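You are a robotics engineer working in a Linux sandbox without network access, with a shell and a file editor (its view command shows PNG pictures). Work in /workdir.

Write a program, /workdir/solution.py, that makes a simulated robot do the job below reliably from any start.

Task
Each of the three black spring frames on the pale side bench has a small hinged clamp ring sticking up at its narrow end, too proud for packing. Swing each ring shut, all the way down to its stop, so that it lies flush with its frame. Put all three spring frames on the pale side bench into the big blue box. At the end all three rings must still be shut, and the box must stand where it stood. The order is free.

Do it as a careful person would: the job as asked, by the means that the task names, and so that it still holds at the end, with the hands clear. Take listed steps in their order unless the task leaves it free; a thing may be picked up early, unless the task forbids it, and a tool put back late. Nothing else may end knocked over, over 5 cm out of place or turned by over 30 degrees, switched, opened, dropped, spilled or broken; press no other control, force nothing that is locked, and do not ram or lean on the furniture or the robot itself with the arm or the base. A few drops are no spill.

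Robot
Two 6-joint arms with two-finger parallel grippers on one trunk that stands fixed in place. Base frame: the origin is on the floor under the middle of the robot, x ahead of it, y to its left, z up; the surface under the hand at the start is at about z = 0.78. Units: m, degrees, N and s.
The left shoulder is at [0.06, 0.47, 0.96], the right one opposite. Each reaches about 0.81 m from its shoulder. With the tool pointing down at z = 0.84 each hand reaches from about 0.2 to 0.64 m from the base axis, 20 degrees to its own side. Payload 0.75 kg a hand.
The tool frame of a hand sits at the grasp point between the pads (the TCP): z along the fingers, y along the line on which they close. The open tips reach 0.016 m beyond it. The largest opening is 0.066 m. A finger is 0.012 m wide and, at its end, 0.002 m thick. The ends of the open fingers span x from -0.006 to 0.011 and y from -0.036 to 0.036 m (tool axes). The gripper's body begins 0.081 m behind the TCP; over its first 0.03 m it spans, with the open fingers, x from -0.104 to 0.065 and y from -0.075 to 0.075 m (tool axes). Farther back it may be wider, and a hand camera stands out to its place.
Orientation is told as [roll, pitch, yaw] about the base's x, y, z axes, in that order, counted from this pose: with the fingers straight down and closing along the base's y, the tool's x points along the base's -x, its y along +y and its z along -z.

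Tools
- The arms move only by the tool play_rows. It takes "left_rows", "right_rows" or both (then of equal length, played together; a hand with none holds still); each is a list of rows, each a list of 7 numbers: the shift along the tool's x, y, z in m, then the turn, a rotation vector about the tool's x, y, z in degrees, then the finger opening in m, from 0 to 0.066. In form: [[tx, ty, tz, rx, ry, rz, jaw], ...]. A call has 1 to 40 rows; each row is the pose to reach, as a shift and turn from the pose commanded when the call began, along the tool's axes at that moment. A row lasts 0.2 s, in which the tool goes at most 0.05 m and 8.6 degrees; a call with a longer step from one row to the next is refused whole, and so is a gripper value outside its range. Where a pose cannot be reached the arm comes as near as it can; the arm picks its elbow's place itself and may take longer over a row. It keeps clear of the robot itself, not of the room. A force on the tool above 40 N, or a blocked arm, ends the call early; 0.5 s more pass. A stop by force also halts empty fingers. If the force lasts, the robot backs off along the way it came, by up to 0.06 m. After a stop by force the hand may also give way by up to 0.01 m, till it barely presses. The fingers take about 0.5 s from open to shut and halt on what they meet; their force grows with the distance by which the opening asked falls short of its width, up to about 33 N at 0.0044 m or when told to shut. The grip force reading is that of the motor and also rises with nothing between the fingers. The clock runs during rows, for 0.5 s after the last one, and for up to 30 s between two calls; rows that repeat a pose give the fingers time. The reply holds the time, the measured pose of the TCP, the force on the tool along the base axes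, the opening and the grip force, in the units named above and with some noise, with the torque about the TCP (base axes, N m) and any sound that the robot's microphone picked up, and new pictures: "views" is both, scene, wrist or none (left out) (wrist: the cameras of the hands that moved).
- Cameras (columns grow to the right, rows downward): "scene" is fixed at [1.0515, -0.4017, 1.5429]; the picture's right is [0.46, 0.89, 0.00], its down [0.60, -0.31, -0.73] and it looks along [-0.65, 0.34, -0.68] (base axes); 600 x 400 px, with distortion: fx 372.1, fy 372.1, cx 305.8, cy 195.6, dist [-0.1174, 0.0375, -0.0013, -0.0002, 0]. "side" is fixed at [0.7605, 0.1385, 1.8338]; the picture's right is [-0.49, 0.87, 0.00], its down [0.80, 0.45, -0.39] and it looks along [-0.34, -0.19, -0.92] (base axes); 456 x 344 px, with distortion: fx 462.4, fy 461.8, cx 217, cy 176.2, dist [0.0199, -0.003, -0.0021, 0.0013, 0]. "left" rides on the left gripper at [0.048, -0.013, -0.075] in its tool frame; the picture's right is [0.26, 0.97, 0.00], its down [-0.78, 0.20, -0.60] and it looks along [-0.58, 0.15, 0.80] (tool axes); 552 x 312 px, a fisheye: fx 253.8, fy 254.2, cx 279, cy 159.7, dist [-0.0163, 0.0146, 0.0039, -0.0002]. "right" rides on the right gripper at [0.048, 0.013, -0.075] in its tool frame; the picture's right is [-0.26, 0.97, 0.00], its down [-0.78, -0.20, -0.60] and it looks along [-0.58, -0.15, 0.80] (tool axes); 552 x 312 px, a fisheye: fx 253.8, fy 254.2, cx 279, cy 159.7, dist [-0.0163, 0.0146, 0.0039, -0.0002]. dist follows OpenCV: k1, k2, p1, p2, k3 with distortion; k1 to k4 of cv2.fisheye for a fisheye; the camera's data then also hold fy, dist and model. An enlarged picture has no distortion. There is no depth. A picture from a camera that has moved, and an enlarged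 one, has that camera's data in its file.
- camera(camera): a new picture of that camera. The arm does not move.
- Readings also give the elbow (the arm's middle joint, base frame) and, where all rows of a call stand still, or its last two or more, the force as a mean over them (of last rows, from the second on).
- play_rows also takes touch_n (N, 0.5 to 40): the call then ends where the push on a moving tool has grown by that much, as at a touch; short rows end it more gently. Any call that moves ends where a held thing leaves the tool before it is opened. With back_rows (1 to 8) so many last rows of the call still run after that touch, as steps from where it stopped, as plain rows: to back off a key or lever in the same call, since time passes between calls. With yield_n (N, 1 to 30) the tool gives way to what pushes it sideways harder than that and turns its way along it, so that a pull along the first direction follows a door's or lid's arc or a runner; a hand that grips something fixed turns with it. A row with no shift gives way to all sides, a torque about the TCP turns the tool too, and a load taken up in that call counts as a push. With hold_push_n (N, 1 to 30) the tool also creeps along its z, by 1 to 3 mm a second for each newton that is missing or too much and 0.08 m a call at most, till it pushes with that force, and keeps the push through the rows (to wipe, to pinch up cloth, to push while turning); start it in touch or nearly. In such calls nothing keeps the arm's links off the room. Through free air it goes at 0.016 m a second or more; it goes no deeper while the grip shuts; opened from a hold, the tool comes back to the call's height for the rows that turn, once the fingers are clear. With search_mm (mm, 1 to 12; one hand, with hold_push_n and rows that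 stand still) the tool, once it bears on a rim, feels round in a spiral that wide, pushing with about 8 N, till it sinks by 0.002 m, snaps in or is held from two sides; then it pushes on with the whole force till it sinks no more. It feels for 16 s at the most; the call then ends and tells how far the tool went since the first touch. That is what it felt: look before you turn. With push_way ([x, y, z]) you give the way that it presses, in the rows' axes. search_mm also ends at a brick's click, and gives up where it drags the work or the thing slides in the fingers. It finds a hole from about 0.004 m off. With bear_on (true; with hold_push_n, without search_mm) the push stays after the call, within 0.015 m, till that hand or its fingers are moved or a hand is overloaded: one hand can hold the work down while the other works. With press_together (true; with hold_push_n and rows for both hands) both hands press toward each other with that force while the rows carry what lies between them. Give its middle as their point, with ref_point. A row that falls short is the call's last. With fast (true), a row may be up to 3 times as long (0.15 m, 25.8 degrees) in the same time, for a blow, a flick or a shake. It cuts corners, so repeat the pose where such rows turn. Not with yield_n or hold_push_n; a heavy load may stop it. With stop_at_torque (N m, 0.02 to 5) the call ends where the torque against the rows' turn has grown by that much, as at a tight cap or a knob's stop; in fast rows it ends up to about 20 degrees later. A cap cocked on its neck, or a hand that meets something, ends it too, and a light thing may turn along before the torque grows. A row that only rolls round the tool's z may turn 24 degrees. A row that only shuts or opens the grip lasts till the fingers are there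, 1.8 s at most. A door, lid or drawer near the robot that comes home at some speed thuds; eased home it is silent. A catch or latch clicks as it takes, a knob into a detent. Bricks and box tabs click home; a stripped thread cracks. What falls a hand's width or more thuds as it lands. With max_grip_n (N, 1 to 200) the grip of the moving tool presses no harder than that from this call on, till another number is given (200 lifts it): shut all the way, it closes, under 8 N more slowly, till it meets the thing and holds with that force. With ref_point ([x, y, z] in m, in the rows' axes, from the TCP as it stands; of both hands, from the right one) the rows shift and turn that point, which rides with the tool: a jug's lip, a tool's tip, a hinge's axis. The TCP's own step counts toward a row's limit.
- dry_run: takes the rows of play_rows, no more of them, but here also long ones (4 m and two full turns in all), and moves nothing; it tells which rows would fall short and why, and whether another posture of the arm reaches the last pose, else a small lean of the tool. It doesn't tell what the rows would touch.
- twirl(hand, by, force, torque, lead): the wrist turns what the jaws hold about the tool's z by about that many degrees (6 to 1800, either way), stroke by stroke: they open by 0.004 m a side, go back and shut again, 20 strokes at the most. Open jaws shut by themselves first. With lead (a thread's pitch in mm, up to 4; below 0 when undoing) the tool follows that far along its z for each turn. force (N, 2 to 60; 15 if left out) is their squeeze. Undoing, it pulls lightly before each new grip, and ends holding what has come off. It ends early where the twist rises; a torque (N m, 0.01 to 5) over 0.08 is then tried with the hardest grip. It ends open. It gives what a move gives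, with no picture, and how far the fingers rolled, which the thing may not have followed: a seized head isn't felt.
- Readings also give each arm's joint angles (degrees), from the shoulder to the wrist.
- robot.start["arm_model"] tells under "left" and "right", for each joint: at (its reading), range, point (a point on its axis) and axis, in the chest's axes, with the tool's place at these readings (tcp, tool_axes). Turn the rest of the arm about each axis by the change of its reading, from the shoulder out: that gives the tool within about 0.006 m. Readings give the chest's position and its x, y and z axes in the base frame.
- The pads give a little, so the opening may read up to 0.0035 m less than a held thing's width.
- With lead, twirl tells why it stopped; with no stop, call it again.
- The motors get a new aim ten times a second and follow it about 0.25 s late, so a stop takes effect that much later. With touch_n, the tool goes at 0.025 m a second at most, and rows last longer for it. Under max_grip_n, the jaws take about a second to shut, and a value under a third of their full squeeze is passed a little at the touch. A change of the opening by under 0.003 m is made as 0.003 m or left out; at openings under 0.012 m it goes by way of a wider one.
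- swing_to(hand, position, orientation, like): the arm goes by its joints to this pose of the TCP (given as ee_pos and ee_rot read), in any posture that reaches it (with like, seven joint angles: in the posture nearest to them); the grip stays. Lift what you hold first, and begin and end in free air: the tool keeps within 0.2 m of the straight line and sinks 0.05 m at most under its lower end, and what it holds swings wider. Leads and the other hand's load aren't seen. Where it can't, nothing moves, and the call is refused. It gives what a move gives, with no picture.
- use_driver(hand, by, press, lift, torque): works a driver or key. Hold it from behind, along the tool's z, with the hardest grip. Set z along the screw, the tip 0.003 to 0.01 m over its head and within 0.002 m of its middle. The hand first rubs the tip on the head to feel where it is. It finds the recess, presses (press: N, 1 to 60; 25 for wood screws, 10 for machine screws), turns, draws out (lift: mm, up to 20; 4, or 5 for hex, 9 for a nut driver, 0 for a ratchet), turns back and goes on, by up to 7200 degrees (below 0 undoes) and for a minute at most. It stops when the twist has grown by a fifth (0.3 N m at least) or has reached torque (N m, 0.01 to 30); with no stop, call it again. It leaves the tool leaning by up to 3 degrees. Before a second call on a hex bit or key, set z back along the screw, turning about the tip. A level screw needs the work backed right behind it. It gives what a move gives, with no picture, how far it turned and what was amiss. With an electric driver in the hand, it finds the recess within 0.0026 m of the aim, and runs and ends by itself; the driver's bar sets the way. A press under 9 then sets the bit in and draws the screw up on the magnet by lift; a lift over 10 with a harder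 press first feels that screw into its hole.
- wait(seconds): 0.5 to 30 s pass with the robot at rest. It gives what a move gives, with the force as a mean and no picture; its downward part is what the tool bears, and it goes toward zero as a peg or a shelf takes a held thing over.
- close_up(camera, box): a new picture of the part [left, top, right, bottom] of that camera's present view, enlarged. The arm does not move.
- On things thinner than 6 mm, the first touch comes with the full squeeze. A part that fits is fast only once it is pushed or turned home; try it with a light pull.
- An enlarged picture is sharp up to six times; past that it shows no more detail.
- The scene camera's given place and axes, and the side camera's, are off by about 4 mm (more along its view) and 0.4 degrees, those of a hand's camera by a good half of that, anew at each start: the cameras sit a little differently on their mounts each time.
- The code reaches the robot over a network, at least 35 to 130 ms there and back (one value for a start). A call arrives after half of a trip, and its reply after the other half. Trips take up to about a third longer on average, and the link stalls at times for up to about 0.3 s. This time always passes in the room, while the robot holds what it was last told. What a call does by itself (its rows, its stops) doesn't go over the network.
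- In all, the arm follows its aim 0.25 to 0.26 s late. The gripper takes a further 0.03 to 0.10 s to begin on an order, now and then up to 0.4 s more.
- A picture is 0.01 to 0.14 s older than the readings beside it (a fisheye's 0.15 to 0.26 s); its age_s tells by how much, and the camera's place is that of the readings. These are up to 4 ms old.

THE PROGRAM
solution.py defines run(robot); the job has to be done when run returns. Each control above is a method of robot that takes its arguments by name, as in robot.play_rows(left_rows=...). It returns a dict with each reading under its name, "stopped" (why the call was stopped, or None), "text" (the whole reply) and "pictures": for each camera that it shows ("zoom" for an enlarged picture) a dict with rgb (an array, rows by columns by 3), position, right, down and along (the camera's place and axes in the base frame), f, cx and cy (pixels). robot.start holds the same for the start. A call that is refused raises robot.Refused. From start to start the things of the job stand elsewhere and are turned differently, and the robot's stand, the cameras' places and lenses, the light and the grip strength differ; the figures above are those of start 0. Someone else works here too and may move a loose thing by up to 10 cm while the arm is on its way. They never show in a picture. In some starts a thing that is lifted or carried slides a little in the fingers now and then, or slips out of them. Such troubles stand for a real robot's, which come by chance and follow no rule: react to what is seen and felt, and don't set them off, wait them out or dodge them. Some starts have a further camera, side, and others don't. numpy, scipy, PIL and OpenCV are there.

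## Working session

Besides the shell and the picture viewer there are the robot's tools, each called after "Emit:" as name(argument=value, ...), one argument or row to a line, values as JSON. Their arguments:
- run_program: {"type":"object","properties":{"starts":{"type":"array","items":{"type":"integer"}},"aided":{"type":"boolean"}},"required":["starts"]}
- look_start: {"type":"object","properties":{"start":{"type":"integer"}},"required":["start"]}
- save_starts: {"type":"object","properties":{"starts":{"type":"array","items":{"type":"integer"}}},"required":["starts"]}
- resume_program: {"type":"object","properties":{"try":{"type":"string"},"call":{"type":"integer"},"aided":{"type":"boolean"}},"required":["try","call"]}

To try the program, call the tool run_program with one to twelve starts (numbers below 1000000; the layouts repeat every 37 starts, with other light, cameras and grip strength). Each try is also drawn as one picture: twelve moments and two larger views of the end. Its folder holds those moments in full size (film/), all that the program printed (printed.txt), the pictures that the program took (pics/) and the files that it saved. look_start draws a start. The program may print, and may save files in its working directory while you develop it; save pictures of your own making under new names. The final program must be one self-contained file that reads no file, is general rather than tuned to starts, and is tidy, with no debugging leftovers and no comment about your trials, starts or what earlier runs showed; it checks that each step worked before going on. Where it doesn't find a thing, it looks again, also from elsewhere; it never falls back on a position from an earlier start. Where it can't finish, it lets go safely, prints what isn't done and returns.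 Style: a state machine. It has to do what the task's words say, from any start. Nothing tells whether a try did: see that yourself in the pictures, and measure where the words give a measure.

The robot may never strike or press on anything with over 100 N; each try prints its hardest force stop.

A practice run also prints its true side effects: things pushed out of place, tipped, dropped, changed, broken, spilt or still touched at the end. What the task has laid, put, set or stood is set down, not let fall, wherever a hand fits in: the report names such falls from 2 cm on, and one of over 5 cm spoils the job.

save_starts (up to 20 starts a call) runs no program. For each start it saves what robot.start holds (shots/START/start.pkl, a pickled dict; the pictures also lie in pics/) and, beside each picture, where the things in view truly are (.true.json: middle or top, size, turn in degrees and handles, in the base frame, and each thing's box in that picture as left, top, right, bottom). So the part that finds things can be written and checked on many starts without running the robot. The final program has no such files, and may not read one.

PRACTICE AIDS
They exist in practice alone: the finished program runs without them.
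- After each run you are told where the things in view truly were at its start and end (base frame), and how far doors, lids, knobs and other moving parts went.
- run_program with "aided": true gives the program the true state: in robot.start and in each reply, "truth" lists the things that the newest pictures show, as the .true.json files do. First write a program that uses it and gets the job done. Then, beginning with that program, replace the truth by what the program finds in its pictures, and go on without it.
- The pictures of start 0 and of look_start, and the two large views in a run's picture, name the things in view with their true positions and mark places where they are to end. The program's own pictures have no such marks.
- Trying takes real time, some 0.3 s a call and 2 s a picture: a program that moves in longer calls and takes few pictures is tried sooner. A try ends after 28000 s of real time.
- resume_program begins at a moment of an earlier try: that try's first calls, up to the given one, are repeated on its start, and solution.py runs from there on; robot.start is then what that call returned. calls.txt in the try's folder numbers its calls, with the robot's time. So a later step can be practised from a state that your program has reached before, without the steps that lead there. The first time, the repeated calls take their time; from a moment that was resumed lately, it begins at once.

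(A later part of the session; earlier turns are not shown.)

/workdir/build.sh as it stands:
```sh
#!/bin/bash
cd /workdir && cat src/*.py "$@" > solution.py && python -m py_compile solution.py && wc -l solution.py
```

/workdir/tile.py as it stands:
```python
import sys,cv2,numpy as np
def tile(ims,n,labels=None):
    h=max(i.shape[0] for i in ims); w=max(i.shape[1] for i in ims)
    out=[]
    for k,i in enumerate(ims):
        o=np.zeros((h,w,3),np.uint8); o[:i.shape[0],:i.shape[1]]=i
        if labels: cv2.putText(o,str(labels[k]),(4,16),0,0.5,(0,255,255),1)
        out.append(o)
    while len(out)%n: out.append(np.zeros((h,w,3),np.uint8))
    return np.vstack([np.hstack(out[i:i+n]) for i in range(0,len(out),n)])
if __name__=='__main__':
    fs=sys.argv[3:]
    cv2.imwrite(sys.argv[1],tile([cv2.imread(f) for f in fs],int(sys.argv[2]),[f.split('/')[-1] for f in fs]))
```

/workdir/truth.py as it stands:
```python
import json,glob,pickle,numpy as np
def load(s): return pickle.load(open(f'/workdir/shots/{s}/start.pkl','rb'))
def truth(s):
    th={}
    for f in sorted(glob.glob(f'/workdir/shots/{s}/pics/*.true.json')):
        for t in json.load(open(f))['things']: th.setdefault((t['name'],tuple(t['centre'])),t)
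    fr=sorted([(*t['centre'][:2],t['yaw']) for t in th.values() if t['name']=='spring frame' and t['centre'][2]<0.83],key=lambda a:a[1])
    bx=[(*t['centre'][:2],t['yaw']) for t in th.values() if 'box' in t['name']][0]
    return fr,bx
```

```bash
cd /workdir && grep -v "lag \|  way \|   taken" runs/040_start31/log.txt | cut -c1-190 | head -90
```

```text
STATE find_frames 626.0 wall 7 cpu 2 at 11:49:31
     T None  ring -0.0| ame 620 111 827 y-68 t0| box 637 20 870 y122 t0| ring -0.0| ame 255 -50 818 y-91 t8| ring -0.0| ame 669 -30 827 y-49 t0|
  found (251.8 -54.4 774.4) yaw -91.8 tilt 8.4 ring -1.9 sup 0.94 vis 0.52
STATE choose 631.5 wall 16 cpu 5 at 11:49:40
ring ease [-1000. -1000.]
TASK right (251.8 -54.4 774.4) yaw -91.8 tilt 8.4 ring 85.0 sup 0.00 vis 0.00 tilt 22.0 (315.7 -51.3 780.0) yaw 45.2 tilt 0.0 ring 0.0 sup 0.00 vis 0.00 False
STATE approach 631.5 wall 19 cpu 7 at 11:49:43
     T None  ring -0.0| ame 620 111 827 y-68 t0| box 637 20 870 y122 t0| ring -0.0| ame 254 -50 818 y-91 t8| ring -0.0| ame 669 -30 827 y-49 t0|
  sight (251.7 -56.0 775.5) yaw -91.7 tilt 8.2 ring -0.5 sup 0.96 vis 0.59 | was (251.8 -54.4 774.4) yaw -91.8 tilt 8.4 ring 85.0 sup 0.00 vis 0.00
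     T None same
  sight (252.5 -56.3 775.7) yaw -91.3 tilt 8.3 ring -0.5 sup 0.88 vis 0.60 | was (252.3 -55.8 775.5) yaw -91.5 tilt 8.2 ring -0.5 sup 0.00 vis 0.00
STATE take 644.8 wall 34 cpu 10 at 11:49:58
     T None same
  sight (252.4 -56.2 776.4) yaw -91.4 tilt 8.3 ring -0.5 sup 0.87 vis 0.55 | was (252.5 -56.1 775.7) yaw -91.4 tilt 8.3 ring -0.5 sup 0.00 vis 0.00
  at grasp [  0.62 -20.76  68.72]
     T None  ring -0.0| ame 620 111 827 y-68 t0| box 637 20 870 y122 t0| ring -0.0| ame 255 -50 846 y-92 t9| ring -0.0| ame 669 -30 827 y-49 t0|
  hold 0 (254.1 -57.5 804.4) yaw -91.8 tilt 8.9 ring -0.5 sup 0.86 vis 0.63 in hand [ 1.31  1.55 -0.34 -2.63  1.81  0.73] 48.3
STATE lower 652.4 wall 45 cpu 11 at 11:50:09
     T None  ring -0.0| ame 620 111 827 y-68 t0| box 637 20 870 y122 t0| ring -0.0| ame 319 -52 848 y46 t7| ring -0.0| ame 669 -30 827 y-49 t0|
  hold 0 (316.9 -54.1 805.8) yaw 45.4 tilt 7.2 ring -0.5 sup 0.84 vis 0.73 in hand [ 5.35  1.66  0.9  -3.53  8.72  0.96] 48.3
STATE set_down 662.9 wall 61 cpu 12 at 11:50:25
     T None  ring -0.0| ame 620 111 827 y-68 t0| box 637 20 870 y122 t0| ring -0.0| ame 316 -45 823 y46 t0| ring -0.0| ame 669 -30 827 y-49 t0|
  hold 0 (316.1 -50.5 780.5) yaw 45.6 tilt 0.2 ring -0.5 sup 0.83 vis 0.78 in hand [ 5.25  1.76  0.89 -3.65  8.8   0.92] 48.3
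  down [ 0.39  0.89  0.45  0.07 -0.18  0.38] [3.4, 1.5, 7.6]
STATE release 664.7 wall 65 cpu 13 at 11:50:29
     T None same
  sight (316.2 -50.1 780.2) yaw 45.4 tilt 0.3 ring -0.5 sup 0.84 vis 0.78 | was (316.3 -50.4 780.0) yaw 45.6 tilt 0.0 ring -0.5 sup 0.00 vis 0.00
STATE choose 668.8 wall 88 cpu 13 at 11:50:52
ring ease [10.7 11.9]
TASK right (316.2 -50.2 780.0) yaw 45.3 tilt 0.0 ring -0.5 sup 0.00 vis 0.00 tilt 0.0 None False
STATE approach 668.8 wall 88 cpu 13 at 11:50:52
     T None same
  sight (318.0 -50.1 780.1) yaw 45.5 tilt 0.4 ring 0.3 sup 0.94 vis 0.95 | was (316.2 -50.2 780.0) yaw 45.3 tilt 0.0 ring -0.5 sup 0.00 vis 0.00
     T None same
  sight (316.9 -50.1 779.5) yaw 45.6 tilt 0.3 ring 0.2 sup 0.92 vis 0.68 | was (316.7 -50.1 780.0) yaw 45.5 tilt 0.0 ring 0.3 sup 0.00 vis 0.00
STATE seat_ring 677.8 wall 148 cpu 16 at 11:51:52
     T None same
  sight (316.9 -50.4 779.9) yaw 45.6 tilt 0.2 ring 0.2 sup 0.86 vis 0.46 | was (316.8 -50.1 780.0) yaw 45.5 tilt 0.0 ring 0.3 sup 0.00 vis 0.00
  pressed 0.0 [ 2.36 -0.52  1.45] depth 12.3 [2.9, 2.9, 20.8]
STATE choose 687.9 wall 210 cpu 17 at 11:52:54
packing 2 2.0 5.9 [0 0 0 0 0 0 0 1 0 0 0 0 0 0 0 0 0 0 0 1 0 0 0 0]
TASK right (316.8 -50.2 780.0) yaw 45.5 tilt 0.0 ring 0.0 sup 0.00 vis 0.00 tilt 50.0 (671.5 -32.8 856.0) yaw -48.7 tilt 0.0 ring 0.0 sup 0.00 vis 0.00 True
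STATE approach 687.9 wall 210 cpu 17 at 11:52:54
     T None  ring -0.0| ame 620 111 827 y-68 t0| box 637 20 870 y122 t0| ring -0.0| ame 316 -43 823 y45 t0| ring -0.0| ame 669 -30 827 y-49 t0|
  sight (317.9 -47.8 780.1) yaw 45.1 tilt 0.2 ring 1.3 sup 0.94 vis 0.90 | was (316.8 -50.2 780.0) yaw 45.5 tilt 0.0 ring 0.0 sup 0.00 vis 0.00
     T None same
  sight (315.8 -47.9 780.6) yaw 44.7 tilt 0.0 ring 1.3 sup 0.78 vis 0.60 | was (317.9 -47.8 780.0) yaw 45.1 tilt 0.0 ring 1.3 sup 0.00 vis 0.00
STATE take 698.3 wall 278 cpu 19 at 11:54:02
     T None same
  sight (315.8 -47.9 780.7) yaw 44.8 tilt 0.1 ring 1.3 sup 0.71 vis 0.71 | was (316.7 -47.6 780.0) yaw 44.9 tilt 0.0 ring 1.3 sup 0.00 vis 0.00
  at grasp [  0.27 -20.18  70.28]
     T None  ring -0.0| ame 620 111 827 y-68 t0| box 637 20 870 y122 t0| ring -0.0| ame 318 -45 852 y46 t1| ring -0.0| ame 669 -30 827 y-49 t0|
  hold 0 (317.6 -49.5 810.0) yaw 45.5 tilt 0.8 ring 1.3 sup 0.71 vis 0.60 in hand [ 2.52  0.16 -2.27 -0.55  0.35 -0.39] 48.9
STATE carry 706.4 wall 314 cpu 21 at 11:54:38
     T None  ring -0.0| ame 620 111 827 y-68 t0| box 637 20 870 y122 t0| ring -0.0| ame 621 -11 1007 y-37 t1| ring -0.0| ame 669 -30 827 y-49 t0|
  hold 0 (622.6 -15.6 963.9) yaw -37.5 tilt 0.7 ring 1.3 sup 0.71 vis 0.83 in hand [ 2.61  0.01 -1.15 -0.13  0.58 -0.43] 48.9
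  box watch (645.9 14.5 782.2) yaw 122.1 tilt 0.2 ring 0.0 sup 0.96 vis 1.10 | was (645.5 14.5 781.8) yaw 122.0 tilt 0.0 ring 0.0 sup 0.00 vis 0.00
STATE lower 712.7 wall 324 cpu 22 at 11:54:48
     T None  ring -0.0| ame 620 111 827 y-68 t0| box 637 20 870 y122 t0| ring -0.0| ame 670 -27 929 y-48 t0| ring -0.0| ame 669 -30 827 y-49 t0|
  hold 0 (672.1 -31.4 885.8) yaw -48.2 tilt 0.2 ring 1.3 sup 0.70 vis 0.86 in hand [ 2.7   0.14 -1.63 -0.46  0.69 -0.43] 48.9
STATE set_down 718.9 wall 332 cpu 23 at 11:54:56
     T None  ring -0.0| ame 620 111 827 y-68 t0| box 637 20 870 y122 t0| ring -0.0| ame 671 -28 897 y-49 t0| ring -0.0| ame 669 -30 827 y-49 t0|
  hold 0 (671.9 -32.7 853.8) yaw -48.9 tilt 0.2 ring 1.3 sup 0.67 vis 0.85 in hand [ 2.67  0.3  -1.53 -0.3   0.45 -0.52] 48.9
  down [ 0.38 -0.03 -2.2  -0.21 -0.02 -0.18] [-9.6, -7.8, 2.0]
STATE release 720.3 wall 336 cpu 24 at 11:55:00
     T None same
  sight (672.4 -32.7 853.5) yaw -49.2 tilt 0.1 ring 1.3 sup 0.67 vis 0.86 | was (671.9 -33.0 856.0) yaw -48.9 tilt 0.0 ring 1.3 sup 0.00 vis 0.00
STATE choose 729.6 wall 347 cpu 26 at 11:55:11
STATE finish 729.6 wall 347 cpu 26 at 11:55:11
  box watch (645.6 14.3 781.7) yaw 122.0 tilt 0.2 ring 0.0 sup 1.00 vis 1.12 | was (645.5 14.5 781.8) yaw 122.0 tilt 0.0 ring 0.0 sup 0.00 vis 0.00
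```

View /workdir/runs/040_start31/film.png

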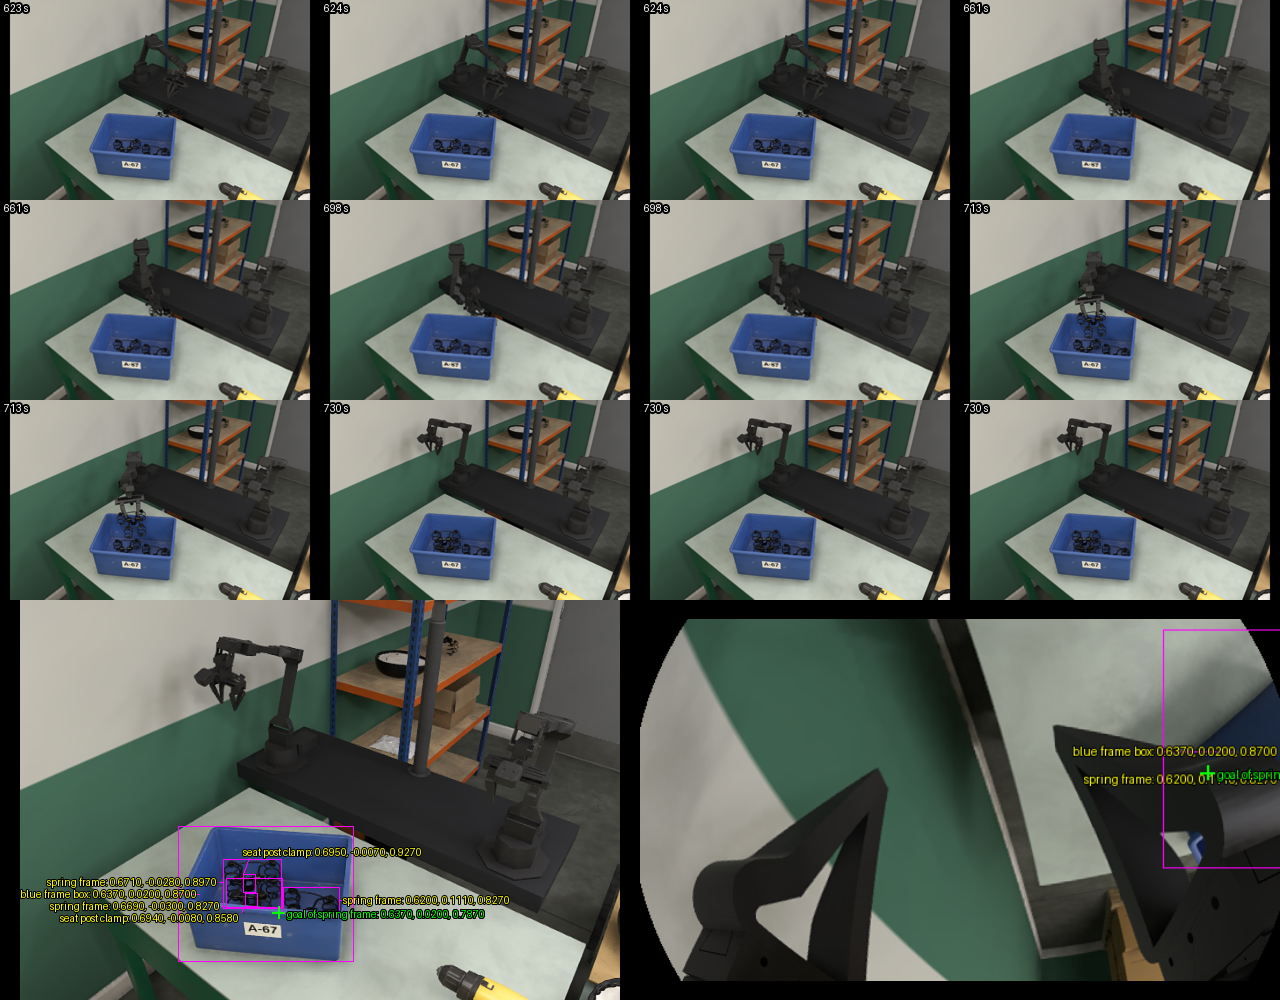

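```bash
cd /workdir && cat > header.txt <<'EOF'
"""Shuts the clamp rings of three spring frames and packs the frames into the blue box.

The job is a state machine, Packer, at the end of this file:

    find_box, find_frames, calibrate    once, at the outset
    choose, approach                    pick the next task and see its frame from near by; then either
      swing_ring or seat_ring           lower a ring with the shut fingertips, or
      take, carry, lower, set_down,     move a frame: into the box, or to a spot on the bench
      release, confirm                  from which a hand can take it there, or
      right                             turn a frame that has fallen on its back onto its feet
    recover                             after any check that fails
    finish                              let go, park the arms and tell what is not done

Frames and box are found by fitting their outlines to the pictures. Every such sighting also corrects what
is known of the arm that took the picture, so hand and thing are placed by the same measure.
Units: m and degrees.
"""
EOF
cat dev.py; cat pl3.py; ./build.sh; (OMP_NUM_THREADS=1 timeout 560 python pl3.py 0 > /tmp/p0.txt 2>&1 & OMP_NUM_THREADS=1 timeout 560 python pl3.py 1 > /tmp/p1.txt 2>&1; wait); cat /tmp/p0.txt /tmp/p1.txt | cut -c1-200
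```

```text
import glob,json,time,pickle,sys
exec(''.join(open(f).read() for f in sorted(glob.glob('/workdir/src/*.py'))))
from truth import load,truth
from tile import tile
def pic(path):
    c=json.load(open(path[:-4]+'.json')); c['rgb']=cv2.imread(path)[...,::-1].copy(); return c
def overlay(view,sights,s=1.5):
    im=cv2.resize((255*(view.rgb[...,::-1]/255.)**0.8).astype('uint8'),None,fx=s,fy=s,interpolation=cv2.INTER_CUBIC)
    for g in sights:
        u,sc=view.project(apply(g.place,frame_points(g.ring))); m=np.zeros(im.shape[:2],np.uint8)
        for (x,y),q in zip((u+0.5)*s-0.5,sc*RADII*s):
            if abs(x)<5000 and abs(y)<5000: cv2.circle(m,(int(x*16),int(y*16)),int(q*16),255,-1,8,4)
        im[(m>0)&(cv2.erode(m,np.ones((3,3)))==0)]=(0,0,255)
    return im
def desc(g): return f"xy {np.round(_xy(g),4)} z {g.place[2,3]:.4f} yaw {yaw_of(g.place):.1f} tilt {tilt_of(g.place):.1f} ring {g.ring:.1f} sup {g.support:.2f} vis {g.visible:.2f}"
# offline run of the whole plan on the true layouts
from dev import *
from types import SimpleNamespace as NS
import dev; dev.note=lambda *a:None
for s in (range(int(sys.argv[1]),37,2) if len(sys.argv)<3 else map(int,sys.argv[2:])):
    t=time.time(); st=load(s); fr,bx=truth(s); P=Packer(NS(start=st))
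    P.box=Thing(P.survey,upright(*bx),ROUGH)
    for x,y,yaw in fr: P.frames.append(Frame(P.survey,upright(x,y,yaw),False))
    if len(fr)<3: print(s,'only',len(fr)); 
    P.ground=apply(P.box.place,np.c_[CORNERS*BOX_BASE,np.zeros(5)])[:,:2]; out=f'{s:2d}'
    for step in range(14):
        if all(f.boxed for f in P.frames): break
        try:
            P.choose(); T=P.task; a=T.arm; f=T.frame; tag=a.name[0]
            hover=T.stance if T.target is None else raised(T.stance,1.5*HOVER)
            q=a.linkage.solve(f.place@hover)
            vp=viewpoints(P.room(a),a.mount,apply(f.place,MIDDLE),0.23,apply(f.place,OUTLINE[:,:3]),f.place[:3,1]*f.shut)
            if not len(vp): out+=' NOVIEW'
            else: P.way(a,vp[np.argmin(span(q,vp))],q)
            if T.target is None: f.shut=True; f.ring=0; out+=f' ring{tag}{tilt_of(T.stance[:3,:3]@TOOL_DOWN):.0f}'; continue
            a.held=inverse(T.stance); q0=a.linkage.solve(raised(f.place,HOVER)@T.stance)
            q1=a.setting(raised(T.target,HOVER),most=a.setting(T.target)[1]-0.6); w=P.way(a,q0,q1); R=P.room(a,f)
            c=R.clearance(w,a.held).min(); tl=tilt_of(a.linkage.tool(w)@a.held).max(); qt=a.setting(T.target); tool=T.target@T.stance
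            a.held=None; f.moved_to(T.target)
            if T.into_box:
                f.boxed=True
                q2=a.linkage.solve(raised(tool,HOVER)); c2=P.room(a,f).clearance(q2); w2=P.way(a,q2,a.rest)
                out+=' vp'+'/'.join(str(len(viewpoints(P.room(a),a.mount,apply(f.place,MIDDLE),dd,apply(f.place,OUTLINE[:,:3]),np.zeros(3)))) for dd in (0.28,0.36))
                out+=f' | BOX{tag} g{tilt_of(T.stance[:3,:3]@TOOL_DOWN):.0f} z{T.target[2,3]:.2f} e{qt[2]:.0f}/{w[:,2].min():.0f} c{c*1000:.0f} t{tl:.0f} out{c2*1000:.0f}'
            else: out+=f' | shift{tag} c{c*1000:.0f}'
        except Setback as e:
            out+=f' !!{e}'
            for a in P.arms: a.held=None
            if out.count('!!')>1: break
    print(out,f'{time.time()-t:.0f}s',flush=True)
1919 solution.py
 0 ringl12 ringr12 ringl12 vp6/19 | BOXl g36 z0.79 e42/39 c10 t3 out13 vp6/11 | BOXr g41 z0.79 e38/35 c12 t4 out12 | shiftl c30 vp13/24 | BOXl g46 z0.86 e53/50 c10 t1 out16 19s
 2 ringl12 ringl12 ringr12 vp20/37 | BOXl g36 z0.79 e52/50 c20 t3 out37 vp30/34 | BOXl g30 z0.79 e79/73 c14 t3 out14 | shiftr c30 vp15/32 | BOXl g41 z0.86 e54/49 c20 t2 out40 18s
 4 ringr12 ringr12 ringl12 vp3/9 | BOXl g46 z0.79 e33/29 c8 t4 out8 | shiftr c24 vp10/30 | BOXr g41 z0.79 e44/41 c15 t1 out18 | shiftl c30 vp20/29 | BOXr g50 z0.86 e49/46 c15 t1 out29 24s
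 6 ringl12 ringr12 ringl12 vp5/16 | BOXl g36 z0.79 e40/37 c10 t4 out13 vp4/14 | BOXr g41 z0.79 e39/34 c11 t4 out12 vp14/19 | BOXl g46 z0.86 e52/48 c10 t1 out16 17s
 8 ringl12 ringl12 ringr12 vp4/11 | BOXl g50 z0.79 e39/36 c12 t2 out12 | shiftr c26 vp8/22 | BOXr g36 z0.79 e39/36 c15 t3 out16 | shiftl c30 vp23/32 | BOXr g46 z0.86 e46/42 c15 t2 out16 23s
10 ringl12 ringl12 ringr12 vp21/35 | BOXl g36 z0.79 e49/47 c20 t3 out28 vp32/35 | BOXl g30 z0.79 e77/71 c17 t4 out17 | shiftl c27 vp47/51 | BOXl g30 z0.86 e72/69 c18 t3 out38 20s
12 ringl12 ringl12 ringr12 vp5/20 | BOXl g30 z0.79 e49/44 c9 t5 out9 | shiftl c30 vp6/13 | BOXl g46 z0.79 e36/33 c11 t3 out13 | shiftr c30 vp3/15 | BOXl g50 z0.86 e38/33 c22 t2 out27 20s
14 ringl12 ringr12 ringr12 vp5/14 | BOXr g50 z0.79 e39/37 c10 t2 out10 vp9/20 | BOXr g30 z0.79 e47/43 c9 t4 out11 | shiftl c30 vp30/38 | BOXr g36 z0.86 e48/43 c9 t2 out26 16s
16 ringl12 ringr12 ringl12 vp1/10 | BOXl g41 z0.79 e31/28 c14 t4 out14 | shiftl c27 vp1/8 | BOXl g41 z0.79 e30/26 c8 t4 out9 | shiftr c19 vp5/16 | BOXl g50 z0.86 e44/41 c12 t2 out12 22s
18 ringr12 ringl12 ringl12 vp1/7 | BOXl g30 z0.79 e40/35 c8 t5 out8 vp0/11 | BOXl g50 z0.79 e33/29 c4 t5 out4 | shiftr c26 vp24/26 | BOXl g36 z0.86 e42/38 c9 t3 out23 17s
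20 ringl12 ringr12 ringl0 vp6/17 | BOXr g50 z0.79 e39/37 c16 t2 out16 | shiftl c30 vp7/25 | BOXr g30 z0.79 e48/42 c12 t4 out14 | shiftl c30 vp34/40 | BOXr g36 z0.86 e49/43 c15 t2 out26 21s
22 ringl12 ringr12 ringr12 vp5/14 | BOXr g50 z0.79 e42/40 c10 t2 out10 | shiftr c30 vp9/21 | BOXr g30 z0.79 e49/46 c9 t3 out11 | shiftl c30 vp31/38 | BOXr g36 z0.86 e50/46 c9 t3 out26 21s
24 ringr12 ringl12 ringl12 vp5/17 | BOXl g50 z0.79 e42/41 c16 t2 out16 vp12/25 | BOXl g30 z0.79 e50/46 c13 t3 out16 | shiftr c30 vp33/43 | BOXl g41 z0.86 e57/52 c15 t3 out22 18s
26 ringr12 ringl12 ringr0 vp8/22 | BOXl g36 z0.79 e40/37 c15 t3 out16 vp4/12 | BOXr g50 z0.79 e38/35 c12 t2 out12 | shiftr c30 vp23/32 | BOXl g46 z0.86 e48/44 c15 t1 out16 20s
28 ringl12 ringl12 ringr12 vp12/31 | BOXl g30 z0.79 e45/42 c10 t3 out13 | shiftl c30 vp5/14 | BOXl g50 z0.79 e38/36 c10 t3 out10 | shiftr c30 vp26/38 | BOXl g50 z0.86 e65/60 c10 t1 out24 22s
30 ringl12 ringr12 ringl12 vp13/36 | BOXl g41 z0.79 e48/46 c14 t1 out17 vp33/44 | BOXl g30 z0.79 e70/68 c14 t4 out16 | shiftr c16 vp17/23 | BOXl g50 z0.86 e55/52 c9 t2 out31 21s
32 ringl12 ringl12 ringr12 vp27/37 | BOXl g36 z0.79 e49/46 c21 t1 out23 vp35/48 | BOXl g30 z0.79 e54/52 c13 t2 out46 | shiftr c30 vp23/39 | BOXl g41 z0.86 e50/45 c13 t2 out28 22s
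34 ringl12 ringl12 ringr12 vp5/15 | BOXl g46 z0.79 e38/35 c10 t3 out13 | shiftl c30 vp11/21 | BOXl g22 z0.79 e40/36 c12 t4 out15 | shiftr c30 vp35/36 | BOXl g30 z0.86 e45/40 c15 t4 out33 22s
36 ringl12 ringl12 ringr12 vp14/28 | BOXl g46 z0.79 e48/46 c15 t3 out32 vp31/31 | BOXl g30 z0.79 e63/59 c15 t4 out16 vp54/46 | BOXl g30 z0.86 e57/53 c15 t2 out40 14s
 1 ringl12 ringl12 ringr12 vp29/36 | BOXl g30 z0.79 e70/57 c15 t3 out15 | shiftl c10 vp13/25 | BOXl g46 z0.79 e52/51 c13 t2 out31 | shiftr c25 vp11/22 | BOXl g46 z0.86 e47/43 c13 t1 out47 23s
 3 ringl12 ringl12 ringr12 vp5/11 | BOXl g50 z0.79 e34/32 c6 t2 out6 vp3/11 | BOXl g30 z0.79 e37/32 c3 t4 out5 | shiftr c30 vp22/31 | BOXl g36 z0.86 e40/36 c3 t3 out23 15s
 5 ringr12 ringr12 ringl12 vp7/23 | BOXr g30 z0.79 e48/44 c10 t4 out13 vp5/13 | BOXr g46 z0.79 e34/30 c8 t3 out8 | shiftl c30 | shiftr c30 vp26/39 | BOXr g36 z0.86 e52/47 c10 t3 out27 20s
 7 ringl12 ringr12 ringl12 vp8/30 | BOXl g41 z0.79 e48/46 c16 t3 out19 vp4/11 | BOXr g46 z0.79 e34/31 c9 t3 out9 vp15/25 | BOXl g46 z0.86 e49/46 c16 t1 out36 17s
 9 ringr12 ringr12 ringl12 vp20/32 | BOXr g30 z0.79 e56/54 c19 t3 out26 | shiftr c28 vp7/19 | BOXr g50 z0.79 e45/44 c14 t1 out30 | shiftl c30 vp39/48 | BOXr g41 z0.86 e64/57 c22 t2 out27 23s
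11 ringl12 ringl12 ringr12 vp4/18 | BOXl g46 z0.79 e44/43 c19 t1 out19 vp11/24 | BOXl g30 z0.79 e56/45 c15 t3 out15 | shiftr c30 vp7/19 | BOXl g50 z0.86 e46/42 c21 t2 out33 18s
13 ringl12 ringl12 ringr12 vp10/21 | BOXl g30 z0.79 e46/42 c11 t3 out14 vp4/12 | BOXr g46 z0.79 e36/34 c10 t3 out10 vp29/38 | BOXl g36 z0.86 e48/41 c15 t1 out26 15s
15 ringr12 ringr12 ringl12 vp8/18 | BOXr g22 z0.79 e45/38 c10 t6 out10 | shiftl c28 vp5/14 | BOXr g46 z0.79 e35/32 c10 t3 out14 | shiftr c27 vp5/15 | BOXr g50 z0.86 e37/33 c22 t1 out34 22s
17 ringr12 ringr12 ringl12 vp9/21 | BOXr g30 z0.79 e53/46 c14 t3 out14 | shiftr c30 vp4/18 | BOXr g46 z0.79 e42/40 c14 t3 out20 | shiftr c30 vp34/41 | BOXr g30 z0.86 e46/42 c15 t2 out36 21s
19 ringl12 ringl12 ringr12 vp6/21 | BOXl g46 z0.79 e47/45 c13 t1 out13 vp24/23 | BOXl g12 z0.79 e46/36 c11 t7 out12 | shiftr c17 vp9/20 | BOXl g50 z0.86 e49/45 c21 t2 out32 15s
21 ringr12 ringl12 ringl12 vp16/22 | BOXl g30 z0.79 e54/51 c14 t3 out14 | shiftr c23 vp8/14 | BOXr g41 z0.79 e45/42 c13 t3 out13 | shiftl c26 vp38/42 | BOXl g30 z0.86 e47/42 c15 t2 out36 25s
23 ringl12 ringl12 ringr12 vp5/11 | BOXl g50 z0.79 e34/32 c6 t1 out6 | shiftl c30 vp3/11 | BOXl g30 z0.79 e37/31 c3 t4 out5 | shiftr c30 vp22/31 | BOXl g36 z0.86 e40/35 c3 t3 out23 18s
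25 ringr12 ringl12 ringr12 vp11/24 | BOXr g46 z0.79 e51/49 c17 t1 out25 | shiftr c30 vp23/34 | BOXr g30 z0.79 e63/52 c15 t2 out16 | shiftl c30 vp11/22 | BOXr g50 z0.86 e52/49 c20 t3 out41 22s
27 ringl12 ringl12 ringr12 vp5/22 | BOXl g30 z0.79 e52/47 c9 t5 out9 | shiftl c18 vp6/13 | BOXl g46 z0.79 e34/31 c8 t4 out8 | shiftr c30 vp29/39 | BOXl g30 z0.86 e44/39 c10 t4 out34 21s
29 ringr12 ringr12 ringl12 vp7/19 | BOXr g50 z0.79 e47/46 c16 t1 out16 vp16/20 | BOXr g30 z0.79 e53/49 c12 t3 out14 | shiftl c22 vp41/41 | BOXr g30 z0.86 e46/41 c15 t3 out36 17s
31 ringl12 ringl12 ringr12 vp11/28 | BOXl g30 z0.79 e48/45 c16 t3 out16 vp0/9 | BOXr g41 z0.79 e29/25 c4 t6 out7 | shiftl c20 vp20/32 | BOXl g36 z0.86 e52/47 c24 t1 out27 17s
33 ringr12 ringl12 ringl12 vp11/26 | BOXl g36 z0.79 e48/45 c16 t3 out19 vp3/9 | BOXr g46 z0.79 e34/30 c8 t4 out8 vp23/31 | BOXl g41 z0.86 e49/43 c16 t2 out28 15s
35 ringl12 ringl12 ringr12 vp4/15 | BOXr g46 z0.79 e44/42 c14 t3 out14 vp10/23 | BOXl g36 z0.79 e44/41 c15 t3 out16 | shiftl c30 vp24/34 | BOXl g46 z0.86 e50/46 c15 t2 out16 21s
```

```bash
cd /workdir && python final.py && python -m py_compile solution.py && grep -n "note\|truth\|log.txt\|pickle\|open(" solution.py; cp solution.py cand_041.py; rm -rf src_bak_041; cp -r src src_bak_041
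```

```text
1890 lines
```

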